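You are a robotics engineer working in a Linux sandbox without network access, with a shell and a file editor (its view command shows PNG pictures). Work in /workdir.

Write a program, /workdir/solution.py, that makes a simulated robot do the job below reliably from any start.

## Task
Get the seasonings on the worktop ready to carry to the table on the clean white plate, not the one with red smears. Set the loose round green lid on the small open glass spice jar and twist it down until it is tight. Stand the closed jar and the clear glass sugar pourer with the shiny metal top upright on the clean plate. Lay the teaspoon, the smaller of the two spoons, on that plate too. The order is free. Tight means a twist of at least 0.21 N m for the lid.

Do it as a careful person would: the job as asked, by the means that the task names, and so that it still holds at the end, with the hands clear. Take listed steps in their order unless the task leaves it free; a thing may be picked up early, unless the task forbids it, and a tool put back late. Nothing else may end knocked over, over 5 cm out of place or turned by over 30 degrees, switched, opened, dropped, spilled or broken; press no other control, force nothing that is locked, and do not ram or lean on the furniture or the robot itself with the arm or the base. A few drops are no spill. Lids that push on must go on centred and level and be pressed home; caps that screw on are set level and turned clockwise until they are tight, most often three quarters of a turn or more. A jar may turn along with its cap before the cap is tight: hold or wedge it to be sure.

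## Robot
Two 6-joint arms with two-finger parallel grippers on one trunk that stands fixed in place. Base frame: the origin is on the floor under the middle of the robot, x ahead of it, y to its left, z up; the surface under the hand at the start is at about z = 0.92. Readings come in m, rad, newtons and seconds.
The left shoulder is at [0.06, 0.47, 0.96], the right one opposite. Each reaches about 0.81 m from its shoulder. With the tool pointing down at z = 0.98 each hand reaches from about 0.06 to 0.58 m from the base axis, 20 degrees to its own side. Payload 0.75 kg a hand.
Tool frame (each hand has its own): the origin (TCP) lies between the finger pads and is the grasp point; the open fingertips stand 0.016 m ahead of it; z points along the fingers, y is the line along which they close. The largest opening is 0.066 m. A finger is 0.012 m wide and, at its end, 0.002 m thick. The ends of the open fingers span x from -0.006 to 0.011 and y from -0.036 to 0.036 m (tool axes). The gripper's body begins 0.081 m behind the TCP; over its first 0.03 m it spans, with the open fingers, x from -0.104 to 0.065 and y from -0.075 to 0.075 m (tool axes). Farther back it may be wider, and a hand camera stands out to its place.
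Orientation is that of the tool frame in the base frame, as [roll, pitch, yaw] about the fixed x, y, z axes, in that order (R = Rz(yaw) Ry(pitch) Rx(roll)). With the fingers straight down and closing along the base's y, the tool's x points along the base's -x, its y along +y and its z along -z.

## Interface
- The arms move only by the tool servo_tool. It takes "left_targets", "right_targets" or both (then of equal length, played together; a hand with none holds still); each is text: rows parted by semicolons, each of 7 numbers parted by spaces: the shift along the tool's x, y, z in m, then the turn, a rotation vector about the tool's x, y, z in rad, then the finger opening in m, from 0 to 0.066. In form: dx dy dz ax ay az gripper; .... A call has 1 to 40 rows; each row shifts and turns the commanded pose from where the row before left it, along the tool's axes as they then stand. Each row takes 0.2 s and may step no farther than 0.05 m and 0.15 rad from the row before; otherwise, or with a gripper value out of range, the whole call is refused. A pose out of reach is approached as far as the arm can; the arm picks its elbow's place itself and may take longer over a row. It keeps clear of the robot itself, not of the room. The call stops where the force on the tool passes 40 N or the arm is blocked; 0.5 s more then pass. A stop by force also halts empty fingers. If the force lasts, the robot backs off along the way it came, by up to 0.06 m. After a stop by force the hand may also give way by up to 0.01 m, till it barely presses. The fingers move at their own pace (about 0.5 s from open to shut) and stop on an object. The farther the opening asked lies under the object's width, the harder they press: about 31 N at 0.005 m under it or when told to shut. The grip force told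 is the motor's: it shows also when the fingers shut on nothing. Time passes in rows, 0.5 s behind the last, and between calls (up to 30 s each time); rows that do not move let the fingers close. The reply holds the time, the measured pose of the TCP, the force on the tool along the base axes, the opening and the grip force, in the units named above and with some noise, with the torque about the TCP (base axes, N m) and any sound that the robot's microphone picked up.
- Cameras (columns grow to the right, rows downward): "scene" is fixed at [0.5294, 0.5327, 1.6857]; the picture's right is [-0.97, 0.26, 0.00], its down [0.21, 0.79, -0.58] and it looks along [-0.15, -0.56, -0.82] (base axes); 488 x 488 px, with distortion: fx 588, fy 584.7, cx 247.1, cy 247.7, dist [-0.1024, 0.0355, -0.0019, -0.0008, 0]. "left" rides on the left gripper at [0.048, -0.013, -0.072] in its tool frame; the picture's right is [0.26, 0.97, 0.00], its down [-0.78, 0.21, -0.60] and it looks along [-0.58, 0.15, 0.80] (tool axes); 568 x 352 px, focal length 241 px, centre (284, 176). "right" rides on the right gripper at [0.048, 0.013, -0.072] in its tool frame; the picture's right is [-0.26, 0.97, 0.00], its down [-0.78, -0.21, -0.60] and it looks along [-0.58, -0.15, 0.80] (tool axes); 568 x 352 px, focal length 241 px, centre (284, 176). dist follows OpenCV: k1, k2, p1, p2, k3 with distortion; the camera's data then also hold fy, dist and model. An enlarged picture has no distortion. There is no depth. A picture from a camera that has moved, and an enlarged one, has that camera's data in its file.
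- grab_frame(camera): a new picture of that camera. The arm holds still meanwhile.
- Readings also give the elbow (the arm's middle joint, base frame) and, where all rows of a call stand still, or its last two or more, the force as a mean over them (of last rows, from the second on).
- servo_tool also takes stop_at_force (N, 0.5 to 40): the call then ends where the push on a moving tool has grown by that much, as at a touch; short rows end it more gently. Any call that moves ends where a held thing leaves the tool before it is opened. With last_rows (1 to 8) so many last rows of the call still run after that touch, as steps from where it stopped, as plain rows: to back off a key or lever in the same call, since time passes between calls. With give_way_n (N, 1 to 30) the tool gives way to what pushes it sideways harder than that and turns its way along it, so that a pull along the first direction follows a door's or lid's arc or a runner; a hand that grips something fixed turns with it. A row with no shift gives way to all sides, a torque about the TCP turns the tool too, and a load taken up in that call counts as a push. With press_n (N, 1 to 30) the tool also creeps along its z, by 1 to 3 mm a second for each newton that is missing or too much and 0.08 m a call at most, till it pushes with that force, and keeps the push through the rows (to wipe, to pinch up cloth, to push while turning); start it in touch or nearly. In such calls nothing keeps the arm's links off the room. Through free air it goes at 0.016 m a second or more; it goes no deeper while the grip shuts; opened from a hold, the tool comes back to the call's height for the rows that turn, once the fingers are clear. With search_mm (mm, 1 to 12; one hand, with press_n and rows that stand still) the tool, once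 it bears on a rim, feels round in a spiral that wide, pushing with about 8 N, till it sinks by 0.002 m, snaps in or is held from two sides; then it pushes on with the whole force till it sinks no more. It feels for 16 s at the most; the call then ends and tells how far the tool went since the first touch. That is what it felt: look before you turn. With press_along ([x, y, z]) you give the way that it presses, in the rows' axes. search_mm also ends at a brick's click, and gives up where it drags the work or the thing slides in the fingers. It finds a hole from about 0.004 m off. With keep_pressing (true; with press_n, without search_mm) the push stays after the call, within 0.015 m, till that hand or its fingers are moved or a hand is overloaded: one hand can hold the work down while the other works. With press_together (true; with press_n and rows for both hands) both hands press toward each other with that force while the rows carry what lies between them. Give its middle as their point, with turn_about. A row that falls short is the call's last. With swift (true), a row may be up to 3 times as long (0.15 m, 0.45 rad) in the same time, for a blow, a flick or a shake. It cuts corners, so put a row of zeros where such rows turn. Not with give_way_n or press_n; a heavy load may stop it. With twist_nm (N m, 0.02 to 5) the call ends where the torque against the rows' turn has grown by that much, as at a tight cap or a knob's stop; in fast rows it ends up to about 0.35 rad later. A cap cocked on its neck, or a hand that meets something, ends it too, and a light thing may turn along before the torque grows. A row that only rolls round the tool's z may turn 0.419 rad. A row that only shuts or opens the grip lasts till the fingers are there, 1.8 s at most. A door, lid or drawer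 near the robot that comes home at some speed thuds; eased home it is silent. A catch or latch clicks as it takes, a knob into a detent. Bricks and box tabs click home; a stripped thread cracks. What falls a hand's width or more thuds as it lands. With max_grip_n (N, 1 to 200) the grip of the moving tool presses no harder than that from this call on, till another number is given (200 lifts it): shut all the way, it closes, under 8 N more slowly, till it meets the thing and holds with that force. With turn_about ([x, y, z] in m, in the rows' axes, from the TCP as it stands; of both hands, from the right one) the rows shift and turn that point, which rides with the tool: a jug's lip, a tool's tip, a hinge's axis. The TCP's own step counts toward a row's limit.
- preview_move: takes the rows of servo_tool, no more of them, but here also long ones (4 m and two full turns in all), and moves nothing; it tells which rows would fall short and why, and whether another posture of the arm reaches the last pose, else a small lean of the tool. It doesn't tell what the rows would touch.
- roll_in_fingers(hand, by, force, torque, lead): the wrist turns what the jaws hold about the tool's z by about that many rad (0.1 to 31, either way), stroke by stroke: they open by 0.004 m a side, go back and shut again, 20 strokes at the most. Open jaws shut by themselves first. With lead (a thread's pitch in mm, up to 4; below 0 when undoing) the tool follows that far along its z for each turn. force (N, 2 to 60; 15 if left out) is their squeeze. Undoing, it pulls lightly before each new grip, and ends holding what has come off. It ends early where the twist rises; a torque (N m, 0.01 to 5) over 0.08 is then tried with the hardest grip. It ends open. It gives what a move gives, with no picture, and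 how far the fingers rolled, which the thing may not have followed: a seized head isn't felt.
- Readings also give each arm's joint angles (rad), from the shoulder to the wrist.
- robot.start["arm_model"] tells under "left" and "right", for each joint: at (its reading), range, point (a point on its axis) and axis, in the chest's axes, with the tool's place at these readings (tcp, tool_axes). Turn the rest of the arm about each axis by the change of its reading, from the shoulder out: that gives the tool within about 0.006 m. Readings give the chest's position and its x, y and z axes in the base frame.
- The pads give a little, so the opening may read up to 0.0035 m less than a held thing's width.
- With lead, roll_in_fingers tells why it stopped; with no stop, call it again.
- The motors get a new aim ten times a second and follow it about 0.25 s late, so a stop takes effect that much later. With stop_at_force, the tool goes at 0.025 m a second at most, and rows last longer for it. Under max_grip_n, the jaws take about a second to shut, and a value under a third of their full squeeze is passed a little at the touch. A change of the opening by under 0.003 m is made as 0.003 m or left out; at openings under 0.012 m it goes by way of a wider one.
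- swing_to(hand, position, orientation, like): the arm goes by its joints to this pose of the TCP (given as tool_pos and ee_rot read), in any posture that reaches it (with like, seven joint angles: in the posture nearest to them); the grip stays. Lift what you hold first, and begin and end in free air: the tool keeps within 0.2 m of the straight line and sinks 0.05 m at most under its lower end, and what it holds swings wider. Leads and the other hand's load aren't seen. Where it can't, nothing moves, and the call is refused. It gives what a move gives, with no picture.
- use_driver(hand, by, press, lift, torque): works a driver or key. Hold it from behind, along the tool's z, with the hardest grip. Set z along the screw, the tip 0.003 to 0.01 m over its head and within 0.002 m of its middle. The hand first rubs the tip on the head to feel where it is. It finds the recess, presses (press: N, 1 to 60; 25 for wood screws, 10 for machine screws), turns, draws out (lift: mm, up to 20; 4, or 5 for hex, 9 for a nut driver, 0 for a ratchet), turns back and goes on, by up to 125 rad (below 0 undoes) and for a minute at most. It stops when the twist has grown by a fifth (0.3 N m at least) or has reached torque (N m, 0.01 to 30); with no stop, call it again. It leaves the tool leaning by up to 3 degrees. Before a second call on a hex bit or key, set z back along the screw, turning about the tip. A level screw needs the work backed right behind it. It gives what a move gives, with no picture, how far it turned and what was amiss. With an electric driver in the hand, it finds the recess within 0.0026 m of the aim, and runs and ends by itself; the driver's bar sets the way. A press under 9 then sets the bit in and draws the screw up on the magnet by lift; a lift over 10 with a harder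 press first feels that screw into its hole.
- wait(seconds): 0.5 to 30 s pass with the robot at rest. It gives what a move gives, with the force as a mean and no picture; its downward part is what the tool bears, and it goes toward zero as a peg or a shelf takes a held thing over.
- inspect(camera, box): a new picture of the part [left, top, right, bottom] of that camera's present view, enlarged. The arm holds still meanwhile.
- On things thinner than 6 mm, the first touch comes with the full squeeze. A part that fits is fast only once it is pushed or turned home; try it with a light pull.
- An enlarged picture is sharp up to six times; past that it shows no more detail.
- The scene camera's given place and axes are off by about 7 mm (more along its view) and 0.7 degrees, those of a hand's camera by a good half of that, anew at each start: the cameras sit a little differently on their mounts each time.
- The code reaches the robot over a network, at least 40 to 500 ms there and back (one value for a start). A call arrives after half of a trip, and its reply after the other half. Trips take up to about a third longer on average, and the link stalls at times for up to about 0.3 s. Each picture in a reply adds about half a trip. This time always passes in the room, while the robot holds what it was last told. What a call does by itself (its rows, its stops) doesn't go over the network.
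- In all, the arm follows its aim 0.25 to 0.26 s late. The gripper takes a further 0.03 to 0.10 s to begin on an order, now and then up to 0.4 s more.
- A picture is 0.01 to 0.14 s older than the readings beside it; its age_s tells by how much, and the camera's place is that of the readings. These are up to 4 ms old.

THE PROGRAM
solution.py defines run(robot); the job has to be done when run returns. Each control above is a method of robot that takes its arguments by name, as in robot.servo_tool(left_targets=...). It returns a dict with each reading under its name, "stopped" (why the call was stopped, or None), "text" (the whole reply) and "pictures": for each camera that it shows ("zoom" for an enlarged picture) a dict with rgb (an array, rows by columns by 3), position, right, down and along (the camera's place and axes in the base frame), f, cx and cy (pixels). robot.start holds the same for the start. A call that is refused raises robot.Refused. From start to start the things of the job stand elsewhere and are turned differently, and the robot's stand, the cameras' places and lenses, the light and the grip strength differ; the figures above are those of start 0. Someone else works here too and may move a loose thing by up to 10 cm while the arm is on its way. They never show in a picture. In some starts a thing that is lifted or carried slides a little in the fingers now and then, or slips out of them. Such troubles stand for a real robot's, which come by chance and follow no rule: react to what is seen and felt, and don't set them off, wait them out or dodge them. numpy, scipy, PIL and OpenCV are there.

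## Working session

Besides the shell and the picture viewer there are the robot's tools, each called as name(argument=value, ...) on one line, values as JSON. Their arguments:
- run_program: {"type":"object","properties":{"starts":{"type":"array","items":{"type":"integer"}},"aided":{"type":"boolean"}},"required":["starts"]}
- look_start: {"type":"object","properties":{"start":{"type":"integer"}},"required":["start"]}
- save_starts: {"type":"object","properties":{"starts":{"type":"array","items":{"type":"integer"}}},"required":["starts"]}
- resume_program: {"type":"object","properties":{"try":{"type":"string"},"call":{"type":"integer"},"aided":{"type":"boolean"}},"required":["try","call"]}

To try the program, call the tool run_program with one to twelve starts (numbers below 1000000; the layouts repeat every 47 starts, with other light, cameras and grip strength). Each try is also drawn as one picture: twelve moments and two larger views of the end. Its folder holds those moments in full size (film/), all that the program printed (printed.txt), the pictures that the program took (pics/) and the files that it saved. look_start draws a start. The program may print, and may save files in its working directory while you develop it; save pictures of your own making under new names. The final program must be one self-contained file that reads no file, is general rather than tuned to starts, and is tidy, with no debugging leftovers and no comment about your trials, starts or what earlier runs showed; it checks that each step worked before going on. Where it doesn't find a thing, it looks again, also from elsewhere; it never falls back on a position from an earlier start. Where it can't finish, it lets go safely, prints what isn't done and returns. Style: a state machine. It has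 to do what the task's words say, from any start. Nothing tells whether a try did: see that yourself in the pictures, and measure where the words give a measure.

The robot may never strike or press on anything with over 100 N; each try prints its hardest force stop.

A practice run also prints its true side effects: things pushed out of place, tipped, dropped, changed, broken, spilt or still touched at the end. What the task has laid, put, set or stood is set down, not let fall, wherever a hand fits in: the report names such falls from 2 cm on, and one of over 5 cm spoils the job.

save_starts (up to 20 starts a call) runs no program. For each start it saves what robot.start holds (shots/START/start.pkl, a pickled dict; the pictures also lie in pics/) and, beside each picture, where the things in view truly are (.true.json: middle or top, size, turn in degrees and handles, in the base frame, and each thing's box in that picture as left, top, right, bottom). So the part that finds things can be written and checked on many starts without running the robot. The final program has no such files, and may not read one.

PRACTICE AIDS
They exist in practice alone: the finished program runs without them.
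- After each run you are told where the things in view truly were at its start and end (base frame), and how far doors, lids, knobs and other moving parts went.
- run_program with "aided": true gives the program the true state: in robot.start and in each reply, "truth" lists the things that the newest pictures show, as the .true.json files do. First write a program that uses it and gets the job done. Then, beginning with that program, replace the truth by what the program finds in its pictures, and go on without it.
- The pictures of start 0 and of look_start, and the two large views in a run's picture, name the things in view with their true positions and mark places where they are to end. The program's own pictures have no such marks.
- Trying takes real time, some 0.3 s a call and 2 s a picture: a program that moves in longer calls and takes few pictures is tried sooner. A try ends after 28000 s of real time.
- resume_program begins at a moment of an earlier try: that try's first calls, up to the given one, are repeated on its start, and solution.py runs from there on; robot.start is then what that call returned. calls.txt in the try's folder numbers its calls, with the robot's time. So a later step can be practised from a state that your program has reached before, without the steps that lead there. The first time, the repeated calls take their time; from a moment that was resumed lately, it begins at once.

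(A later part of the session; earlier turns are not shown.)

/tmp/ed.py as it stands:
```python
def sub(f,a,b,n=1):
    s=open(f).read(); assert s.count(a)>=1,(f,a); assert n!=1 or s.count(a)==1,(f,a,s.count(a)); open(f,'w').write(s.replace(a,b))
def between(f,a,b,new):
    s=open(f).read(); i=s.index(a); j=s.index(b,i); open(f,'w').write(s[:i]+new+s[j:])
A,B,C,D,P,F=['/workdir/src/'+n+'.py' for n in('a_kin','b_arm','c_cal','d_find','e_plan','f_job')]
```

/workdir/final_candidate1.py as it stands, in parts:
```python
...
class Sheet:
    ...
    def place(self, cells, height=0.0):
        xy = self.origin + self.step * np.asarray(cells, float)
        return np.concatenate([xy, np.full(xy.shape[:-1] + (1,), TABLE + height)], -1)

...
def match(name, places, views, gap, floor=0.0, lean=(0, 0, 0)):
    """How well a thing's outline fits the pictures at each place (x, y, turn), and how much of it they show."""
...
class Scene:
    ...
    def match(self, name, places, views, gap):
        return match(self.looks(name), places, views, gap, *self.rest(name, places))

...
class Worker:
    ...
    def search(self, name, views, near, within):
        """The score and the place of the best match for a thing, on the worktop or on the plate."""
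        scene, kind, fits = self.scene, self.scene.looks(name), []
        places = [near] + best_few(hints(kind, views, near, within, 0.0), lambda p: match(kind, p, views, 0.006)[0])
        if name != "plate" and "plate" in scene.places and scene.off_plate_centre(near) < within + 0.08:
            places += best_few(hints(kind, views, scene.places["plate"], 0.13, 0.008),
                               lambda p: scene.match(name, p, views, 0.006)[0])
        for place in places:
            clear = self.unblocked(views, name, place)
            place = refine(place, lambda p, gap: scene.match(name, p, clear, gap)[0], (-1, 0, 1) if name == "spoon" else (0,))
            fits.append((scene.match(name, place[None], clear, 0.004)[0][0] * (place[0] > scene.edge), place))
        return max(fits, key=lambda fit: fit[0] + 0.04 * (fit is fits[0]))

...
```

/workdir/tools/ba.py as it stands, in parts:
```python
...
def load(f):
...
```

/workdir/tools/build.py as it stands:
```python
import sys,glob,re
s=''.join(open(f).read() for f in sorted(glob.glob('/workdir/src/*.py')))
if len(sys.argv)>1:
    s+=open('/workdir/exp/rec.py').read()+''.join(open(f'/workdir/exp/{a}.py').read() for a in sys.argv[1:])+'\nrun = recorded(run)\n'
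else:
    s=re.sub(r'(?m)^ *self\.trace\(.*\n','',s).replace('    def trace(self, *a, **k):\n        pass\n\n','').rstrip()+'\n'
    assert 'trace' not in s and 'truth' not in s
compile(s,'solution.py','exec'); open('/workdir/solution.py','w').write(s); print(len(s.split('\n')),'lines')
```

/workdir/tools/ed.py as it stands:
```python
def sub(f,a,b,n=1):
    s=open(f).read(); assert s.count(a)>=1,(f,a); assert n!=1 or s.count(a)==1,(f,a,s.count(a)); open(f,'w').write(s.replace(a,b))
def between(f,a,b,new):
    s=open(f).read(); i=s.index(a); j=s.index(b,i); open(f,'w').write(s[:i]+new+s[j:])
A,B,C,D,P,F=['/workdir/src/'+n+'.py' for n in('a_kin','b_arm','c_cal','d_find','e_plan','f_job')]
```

```bash
cd /workdir; cat > /tmp/t.py <<'EOF'
import pickle,numpy as np,collections
np.set_printoptions(precision=2,suppress=True)
D=pickle.load(open('/tmp/c1.pkl','rb'))+pickle.load(open('/tmp/c2.pkl','rb'))
for b in(.04,.1,.15):
    R=[]
    for d,call,name,row in D:
        sc=[(s*min(n/2,1)+b*(i==0),e) for i,(s,n,e,pv) in enumerate(row)]
        tr=[s for s,e in sc if e<12]; fa=[s for s,e in sc if e>20]
        if tr and fa: R.append((round(float(max(tr)-max(fa)),2),d,call,name,'near' if row[0][2]<12 else 'far'))
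    print(b,sorted(R)[:7])
for d,call,name,row in D:
    if (d,call) in(('033_start110',295),('028_start22',88),('032_start102',70),('031_start0',383)): print(d,[(round(float(s),2),round(float(n),1),round(float(e))) for s,n,e,pv in row])
EOF
python3 /tmp/t.py
```

```text
0.04 [(0.01, '028_start22', 88, 'spoon', 'far'), (0.01, '032_start102', 70, 'spoon', 'near'), (0.05, '031_start0', 383, 'pourer', 'near'), (0.08, '031_start0', 312, 'pourer', 'near'), (0.12, '033_start110', 96, 'spoon', 'near'), (0.14, '031_start0', 84, 'spoon', 'far'), (0.15, '033_start112', 286, 'spoon', 'near')]
0.1 [(0.01, '028_start22', 88, 'spoon', 'far'), (0.07, '032_start102', 70, 'spoon', 'near'), (0.11, '031_start0', 383, 'pourer', 'near'), (0.14, '031_start0', 84, 'spoon', 'far'), (0.14, '031_start0', 312, 'pourer', 'near'), (0.18, '033_start110', 96, 'spoon', 'near'), (0.21, '033_start112', 286, 'spoon', 'near')]
0.15 [(0.01, '028_start22', 88, 'spoon', 'far'), (0.12, '032_start102', 70, 'spoon', 'near'), (0.14, '031_start0', 84, 'spoon', 'far'), (0.16, '031_start0', 383, 'pourer', 'near'), (0.19, '031_start0', 312, 'pourer', 'near'), (0.22, '031_start2', 118, 'spoon', 'far'), (0.23, '033_start110', 96, 'spoon', 'near')]
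033_start110 [(0.43, 5.6, 4), (0.41, 5.1, 8), (0.52, 0.8, 109), (0.46, 5.6, 3), (0.46, 5.5, 4), (0.41, 0.8, 175), (0.39, 5.4, 7)]
032_start102 [(0.31, 5.9, 1), (0.34, 5.9, 52), (0.04, 5.5, 59), (0.1, 6.0, 138), (0.32, 5.9, 1), (0.22, 6.4, 129), (0.25, 4.6, 144)]
031_start0 [(0.37, 4.5, 3), (0.19, 4.0, 87), (0.13, 4.3, 20), (0.35, 4.6, 4), (0.39, 4.4, 4), (0.35, 3.7, 25), (0.12, 1.6, 165)]
028_start22 [(0.05, 4.2, 69), (0.45, 3.7, 4), (0.08, 4.0, 154), (0.31, 4.2, 144), (0.49, 1.8, 257), (0.27, 4.1, 268), (0.25, 4.1, 128)]
```

```bash
cd /workdir; cat > /tmp/e.py <<'EOF'
exec(open('/workdir/tools/ed.py').read())
between(F,'''        """The score and the place of the best match''','''        scene, kind, fits''','''        """The score and the place of the best match for a thing, on the worktop or on the plate.

        A match that the cameras barely see counts less, and the expected place counts a little more."""
''')
sub(F,'''            fits.append((scene.match(name, place[None], clear, 0.004)[0][0] * (place[0] > scene.edge), place))
        return max(fits, key=lambda fit: fit[0] + 0.04 * (fit is fits[0]))''','''            (score,), (seen,) = scene.match(name, place[None], clear, 0.004)
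            fits.append((score * min(seen / 2.5, 1) * (place[0] > scene.edge), place))
        return max(fits, key=lambda fit: fit[0] + 0.1 * (fit is fits[0]))''')
EOF
python3 /tmp/e.py; python3 tools/build.py dev
```

```text
1756 lines
```

run_program(starts=[117,118,119,121,122,123], aided=true)

```text
start 117: the program ran to its end; ended at 493 s after 294 calls; force stops 0; side effects: none; picture: runs/034_start117/film.png
truly, at the start (base frame, m): teaspoon middle [0.33, -0.152, 0.927], turned -103.0 degrees; side plate middle [0.349, 0.197, 0.93], turned 43.0 degrees; spice jar middle [0.515, -0.154, 0.97], turned 143.0 degrees; sugar pourer middle [0.503, -0.006, 0.987], turned -150.0 degrees; lid middle [0.43, -0.25, 0.929], turned -90.0 degrees; dishwasher tablet middle [0.547, -0.242, 0.931], turned -86.0 degrees; coffee tin lid middle [0.605, -0.145, 0.988], turned -90.0 degrees; dishwasher tablet middle [0.546, -0.283, 0.931], turned -96.0 degrees; mug middle [0.598, 0.175, 0.967], turned 155.0 degrees; ground coffee tin middle [0.605, -0.145, 0.955], turned -90.0 degrees; tumbler middle [0.555, 0.295, 0.966], turned -90.0 degrees; tablet dish middle [0.565, -0.28, 0.934], turned -90.0 degrees; dishwasher tablet middle [0.585, -0.26, 0.931], turned -82.0 degrees; dishwasher tablet middle [0.582, -0.312, 0.931], turned -102.0 degrees
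truly, at the end (base frame, m): teaspoon middle [0.303, 0.185, 0.938], turned 101.0 degrees; side plate middle [0.349, 0.197, 0.93], turned 43.0 degrees; spice jar middle [0.351, 0.23, 0.976], turned -144.0 degrees; sugar pourer middle [0.357, 0.165, 0.994], turned -149.0 degrees; lid middle [0.351, 0.23, 1.021], turned -22.0 degrees; spoon middle [0.35, 0.55, 0.929], turned -90.0 degrees
truly, parts that move: kitchen scale tare button slides from 0 (shut) to 2 (open) mm: -0 at the start, -0 to -0 on the way, -0 at the end; kettle lid turns from 0 (shut) to 82 (open) degrees: -0 at the start, -0 to -0 on the way, -0 at the end; kettle switch turns from 0 (shut) to 14 (open) degrees: 0 at the start, 0 to 0 on the way, 0 at the end; top drawer slides from 0 (shut) to 585 (open) mm: 0 at the start, 0 to 0 on the way, 0 at the end; left hot plate heat dial turns from 210 (shut) to 0 (open) degrees: 210 at the start, 210 to 210 on the way, 210 at the end

start 118: the program ran to its end; ended at 467 s after 297 calls; force stops 0; side effects: none; picture: runs/034_start118/film.png
truly, at the start (base frame, m): teaspoon middle [0.318, -0.126, 0.927], turned -131.0 degrees; side plate middle [0.354, 0.189, 0.93], turned -99.0 degrees; spice jar middle [0.483, -0.028, 0.97], turned 52.0 degrees; sugar pourer middle [0.627, 0.044, 0.987], turned 101.0 degrees; lid middle [0.43, -0.2, 0.929], turned -90.0 degrees; dishwasher tablet middle [0.547, -0.192, 0.931], turned -86.0 degrees; dishwasher tablet middle [0.546, -0.233, 0.931], turned -96.0 degrees; coffee tin lid middle [0.605, -0.095, 0.988], turned -90.0 degrees; tablet dish middle [0.565, -0.23, 0.934], turned -90.0 degrees; ground coffee tin middle [0.605, -0.095, 0.955], turned -90.0 degrees; dishwasher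 tablet middle [0.585, -0.21, 0.931], turned -82.0 degrees; mug middle [0.598, 0.225, 0.967], turned 155.0 degrees; dishwasher tablet middle [0.582, -0.262, 0.931], turned -102.0 degrees; tumbler middle [0.555, 0.345, 0.966], turned -90.0 degrees
truly, at the end (base frame, m): teaspoon middle [0.311, 0.179, 0.937], turned 101.0 degrees; side plate middle [0.354, 0.189, 0.93], turned -99.0 degrees; spice jar middle [0.353, 0.22, 0.976], turned 78.0 degrees; sugar pourer middle [0.355, 0.154, 0.994], turned 92.0 degrees; lid middle [0.353, 0.22, 1.021], turned -23.0 degrees; spoon middle [0.35, 0.6, 0.929], turned -90.0 degrees
truly, parts that move: kitchen scale tare button slides from 0 (shut) to 2 (open) mm: -0 at the start, -0 to -0 on the way, -0 at the end; top drawer slides from 0 (shut) to 585 (open) mm: 0 at the start, 0 to 0 on the way, 0 at the end; kettle lid turns from 0 (shut) to 82 (open) degrees: -0 at the start, -0 to -0 on the way, -0 at the end; kettle switch turns from 0 (shut) to 14 (open) degrees: 0 at the start, 0 to 0 on the way, 0 at the end; left hot plate heat dial turns from 210 (shut) to 0 (open) degrees: 210 at the start, 210 to 210 on the way, 210 at the end; right hot plate heat dial turns from 210 (shut) to 0 (open) degrees: 210 at the start, 210 to 210 on the way, 210 at the end; store cupboard drawer slides from 0 (shut) to 585 (open) mm: 0 at the start, 0 to 0 on the way, 0 at the end; second drawer slides from 0 (shut) to 585 (open) mm: 0 at the start, 0 to 0 on the way, 0 at the end

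start 119: the program ran to its end; ended at 804 s after 513 calls; force stops 1, the hardest at 40 N; side effects: none; picture: runs/034_start119/film.png
truly, at the start (base frame, m): teaspoon middle [0.399, -0.104, 0.927], turned -18.0 degrees; side plate middle [0.357, 0.191, 0.93], turned -94.0 degrees; spice jar middle [0.442, -0.225, 0.97], turned -83.0 degrees; sugar pourer middle [0.442, 0.003, 0.987], turned 13.0 degrees; lid middle [0.43, -0.3, 0.929], turned -90.0 degrees; coffee tin lid middle [0.605, -0.195, 0.988], turned -90.0 degrees; dishwasher tablet middle [0.547, -0.292, 0.931], turned -86.0 degrees; dishwasher tablet middle [0.546, -0.333, 0.931], turned -96.0 degrees; ground coffee tin middle [0.605, -0.195, 0.955], turned -90.0 degrees; tablet dish middle [0.565, -0.33, 0.934], turned -90.0 degrees; dishwasher tablet middle [0.585, -0.31, 0.931], turned -82.0 degrees; tumbler middle [0.555, 0.245, 0.966], turned -90.0 degrees; dishwasher tablet middle [0.582, -0.362, 0.931], turned -102.0 degrees; mug middle [0.598, 0.125, 0.967], turned 155.0 degrees; kettle switch middle [0.693, -0.193, 0.958], turned to 0.0 degrees (shut 0.0, open 14.0); spoon middle [0.35, 0.5, 0.929], turned -90.0 degrees
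truly, at the end (base frame, m): teaspoon middle [0.315, 0.184, 0.937], turned 102.0 degrees; side plate middle [0.357, 0.19, 0.93], turned -93.0 degrees; spice jar middle [0.357, 0.225, 0.976], turned -47.0 degrees; sugar pourer middle [0.376, 0.162, 0.994], turned 21.0 degrees; lid middle [0.357, 0.225, 1.021], turned -12.0 degrees; spoon middle [0.35, 0.5, 0.929], turned -90.0 degrees
truly, parts that move: kettle switch turns from 0 (shut) to 14 (open) degrees: 0 at the start, 0 to 0 on the way, 0 at the end; kitchen scale tare button slides from 0 (shut) to 2 (open) mm: -0 at the start, -0 to -0 on the way, -0 at the end; kettle lid turns from 0 (shut) to 82 (open) degrees: -0 at the start, -0 to -0 on the way, -0 at the end; left hot plate heat dial turns from 210 (shut) to 0 (open) degrees: 210 at the start, 210 to 210 on the way, 210 at the end; top drawer slides from 0 (shut) to 585 (open) mm: 0 at the start, 0 to 0 on the way, 0 at the end; second drawer slides from 0 (shut) to 585 (open) mm: 0 at the start, 0 to 0 on the way, 0 at the end; store cupboard drawer slides from 0 (shut) to 585 (open) mm: 0 at the start, 0 to 0 on the way, 0 at the end
In stand_pourer: the hand didn't get to the pourer.

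start 121: the program ran to its end; ended at 420 s after 278 calls; force stops 0; side effects: none; picture: runs/034_start121/film.png
truly, at the start (base frame, m): teaspoon middle [0.404, -0.019, 0.927], turned -59.0 degrees; side plate middle [0.432, 0.287, 0.93], turned 9.0 degrees; spice jar middle [0.513, -0.111, 0.97], turned -77.0 degrees; sugar pourer middle [0.538, 0.024, 0.987], turned 136.0 degrees; lid middle [0.48, -0.2, 0.929], turned -90.0 degrees; tumbler middle [0.605, 0.345, 0.966], turned -90.0 degrees; dishwasher tablet middle [0.597, -0.192, 0.931], turned -86.0 degrees; mug middle [0.648, 0.225, 0.967], turned 155.0 degrees; coffee tin lid middle [0.655, -0.095, 0.988], turned -90.0 degrees; dishwasher tablet middle [0.596, -0.233, 0.931], turned -96.0 degrees; tablet dish middle [0.615, -0.23, 0.934], turned -90.0 degrees; ground coffee tin middle [0.655, -0.095, 0.955], turned -90.0 degrees; dishwasher tablet middle [0.635, -0.21, 0.931], turned -82.0 degrees; spoon middle [0.4, 0.6, 0.929], turned -90.0 degrees; dishwasher tablet middle [0.632, -0.262, 0.931], turned -102.0 degrees
truly, at the end (base frame, m): teaspoon middle [0.391, 0.278, 0.937], turned 101.0 degrees; side plate middle [0.432, 0.287, 0.93], turned 9.0 degrees; spice jar middle [0.443, 0.322, 0.976], turned -32.0 degrees; sugar pourer middle [0.439, 0.258, 0.994], turned 151.0 degrees; lid middle [0.443, 0.322, 1.021], turned -58.0 degrees
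truly, parts that move: top drawer slides from 0 (shut) to 585 (open) mm: 0 at the start, 0 to 0 on the way, 0 at the end; kitchen scale tare button slides from 0 (shut) to 2 (open) mm: -0 at the start, -0 to -0 on the way, -0 at the end; kettle switch turns from 0 (shut) to 14 (open) degrees: 0 at the start, 0 to 0 on the way, 0 at the end; kettle lid turns from 0 (shut) to 82 (open) degrees: -0 at the start, -0 to -0 on the way, -0 at the end; left hot plate heat dial turns from 210 (shut) to 0 (open) degrees: 210 at the start, 210 to 210 on the way, 210 at the end; second drawer slides from 0 (shut) to 585 (open) mm: 0 at the start, 0 to 0 on the way, 0 at the end; store cupboard drawer slides from 0 (shut) to 585 (open) mm: 0 at the start, 0 to 0 on the way, 0 at the end

start 122: the program ran to its end; ended at 454 s after 275 calls; force stops 0; side effects: none; picture: runs/034_start122/film.png
truly, at the start (base frame, m): teaspoon middle [0.406, -0.223, 0.927], turned 102.0 degrees; side plate middle [0.335, 0.121, 0.93], turned -16.0 degrees; spice jar middle [0.481, -0.213, 0.97], turned 52.0 degrees; sugar pourer middle [0.613, -0.124, 0.987], turned -153.0 degrees; spoon middle [0.35, 0.45, 0.929], turned -90.0 degrees; lid middle [0.43, -0.35, 0.929], turned -90.0 degrees; mug middle [0.565, 0.385, 0.967], turned -55.0 degrees; coffee tin lid middle [0.605, -0.245, 0.988], turned -90.0 degrees; dishwasher tablet middle [0.547, -0.342, 0.931], turned -86.0 degrees; worn scouring pad middle [0.572, 0.515, 0.926]; ground coffee tin middle [0.605, -0.245, 0.955], turned -90.0 degrees; dishwasher tablet middle [0.546, -0.383, 0.931], turned -96.0 degrees; tablet dish middle [0.565, -0.38, 0.934], turned -90.0 degrees; dishwasher tablet middle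 [0.585, -0.36, 0.931], turned -82.0 degrees; espresso cup middle [0.605, 0.29, 0.948], turned -140.0 degrees; dishwasher tablet middle [0.582, -0.412, 0.931], turned -102.0 degrees
truly, at the end (base frame, m): teaspoon middle [0.292, 0.11, 0.937], turned -79.0 degrees; side plate middle [0.335, 0.121, 0.93], turned -16.0 degrees; spice jar middle [0.325, 0.157, 0.976], turned 88.0 degrees; sugar pourer middle [0.356, 0.1, 0.994], turned -122.0 degrees; lid middle [0.325, 0.157, 1.021], turned -18.0 degrees; spoon middle [0.35, 0.45, 0.929], turned -90.0 degrees
truly, parts that move: kettle switch turns from 0 (shut) to 14 (open) degrees: 0 at the start, 0 to 0 on the way, 0 at the end; kitchen scale tare button slides from 0 (shut) to 2 (open) mm: -0 at the start, -0 to -0 on the way, -0 at the end; kettle lid turns from 0 (shut) to 82 (open) degrees: -0 at the start, -0 to -0 on the way, -0 at the end; left hot plate heat dial turns from 210 (shut) to 0 (open) degrees: 210 at the start, 210 to 210 on the way, 210 at the end; top drawer slides from 0 (shut) to 585 (open) mm: 0 at the start, 0 to 0 on the way, 0 at the end

start 123: the program ran to its end; ended at 650 s after 446 calls; force stops 0; side effects: none; picture: runs/034_start123/film.png
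truly, at the start (base frame, m): teaspoon middle [0.39, -0.016, 0.927], turned 117.0 degrees; side plate middle [0.417, 0.202, 0.93], turned -96.0 degrees; spice jar middle [0.506, -0.065, 0.97], turned -71.0 degrees; sugar pourer middle [0.67, 0.1, 0.987], turned -10.0 degrees; lid middle [0.48, -0.2, 0.929], turned -90.0 degrees; tumbler middle [0.605, 0.345, 0.966], turned -90.0 degrees; mug middle [0.648, 0.225, 0.967], turned 155.0 degrees; dishwasher tablet middle [0.597, -0.192, 0.931], turned -86.0 degrees; dishwasher tablet middle [0.596, -0.233, 0.931], turned -96.0 degrees; coffee tin lid middle [0.655, -0.095, 0.988], turned -90.0 degrees; tablet dish middle [0.615, -0.23, 0.934], turned -90.0 degrees; ground coffee tin middle [0.655, -0.095, 0.955], turned -90.0 degrees; dishwasher tablet middle [0.635, -0.21, 0.931], turned -82.0 degrees; dishwasher tablet middle [0.632, -0.262, 0.931], turned -102.0 degrees
truly, at the end (base frame, m): teaspoon middle [0.379, 0.193, 0.936], turned 100.0 degrees; side plate middle [0.417, 0.202, 0.93], turned -96.0 degrees; spice jar middle [0.427, 0.237, 0.976], turned -43.0 degrees; sugar pourer middle [0.435, 0.173, 0.994], turned -17.0 degrees; lid middle [0.427, 0.237, 1.021], turned -104.0 degrees
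truly, parts that move: kitchen scale tare button slides from 0 (shut) to 2 (open) mm: -0 at the start, -0 to -0 on the way, -0 at the end; kettle switch turns from 0 (shut) to 14 (open) degrees: 0 at the start, 0 to 0 on the way, 0 at the end; kettle lid turns from 0 (shut) to 82 (open) degrees: -0 at the start, -0 to -0 on the way, -0 at the end; top drawer slides from 0 (shut) to 585 (open) mm: 0 at the start, 0 to 0 on the way, 0 at the end; left hot plate heat dial turns from 210 (shut) to 0 (open) degrees: 210 at the start, 210 to 210 on the way, 210 at the end; second drawer slides from 0 (shut) to 585 (open) mm: 0 at the start, 0 to 0 on the way, 0 at the end; store cupboard drawer slides from 0 (shut) to 585 (open) mm: 0 at the start, 0 to 0 on the way, 0 at the end; right hot plate heat dial turns from 210 (shut) to 0 (open) degrees: 210 at the start, 210 to 210 on the way, 210 at the end
In lay_spoon: the left arm was stopped: stopped in row 24 (left hand): the held thing left the tool; the commanded pose is now the measured one.
```

```bash
cd /workdir && ls runs | tail -20 && python3 tools/sum.py runs/034* | cut -c1-220 | head -120
```

```text
031_start30
031_start5
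032_start100
032_start101
032_start102
032_start103
032_start104
032_start105
033_start108
033_start109
033_start110
033_start112
033_start113
033_start114
034_start117
034_start118
034_start119
034_start121
034_start122
034_start123
034_start117 spo:r2 spo:l1 jar:r2 f110 sank12 refused@151 f88 T1.7:12 f86 T3.5:12 f86 T4.7:51 jar:l2 down+4@247 pou:l3 | tilts [4, 0, 0, 0] lid-jar 45
034_start118 spo:r2 spo:l1 jar:r1 f110 sank12 refused@152 f86 T1.6:14 f86 T3.3:13 f86 T4.6:51 jar:l2 pou:l5 | tilts [4, 0, 0, 0] lid-jar 45
034_start119 spo:r4 spo:l1 jar:r1 f109 sank12 f88 T1.7:12 f86 T3.4:14 f86 T4.8:46 jar:l3 pou:l3 again pou@290 0.35/46 again pou@332 0.37/2 again pla@335 0.38/2 again pou@341 0.35/49 again pou@383 0.35/49 pou:l3 miss8@401
034_start121 spo:l1 jar:r1 f113 sank10 refused@129 f92 T1.7:8 f90 T3.5:10 f88 T4.8:47 jar:l3 pou:l4 | tilts [24, 0, 0, 0] lid-jar 45
034_start122 spo:r5 jar:r1 f105 sank1 refused@128 f86 T1.7:12 f86 T3.5:12 f86 T5.0:48 jar:r2 pou:r3 | tilts [1, 0, 0, 0] lid-jar 45
034_start123 spo:l1 RECOVER@102 spo:l0 jar:r2 RECOVER@192 f108 sank12 refused@287 f93 T1.7:12 f92 T3.5:11 f91 T5.2:42 f90 T5.4:51 jar:l3 down+4@401 pou:l5 | tilts [32, 0, 0, 0] lid-jar 45
```

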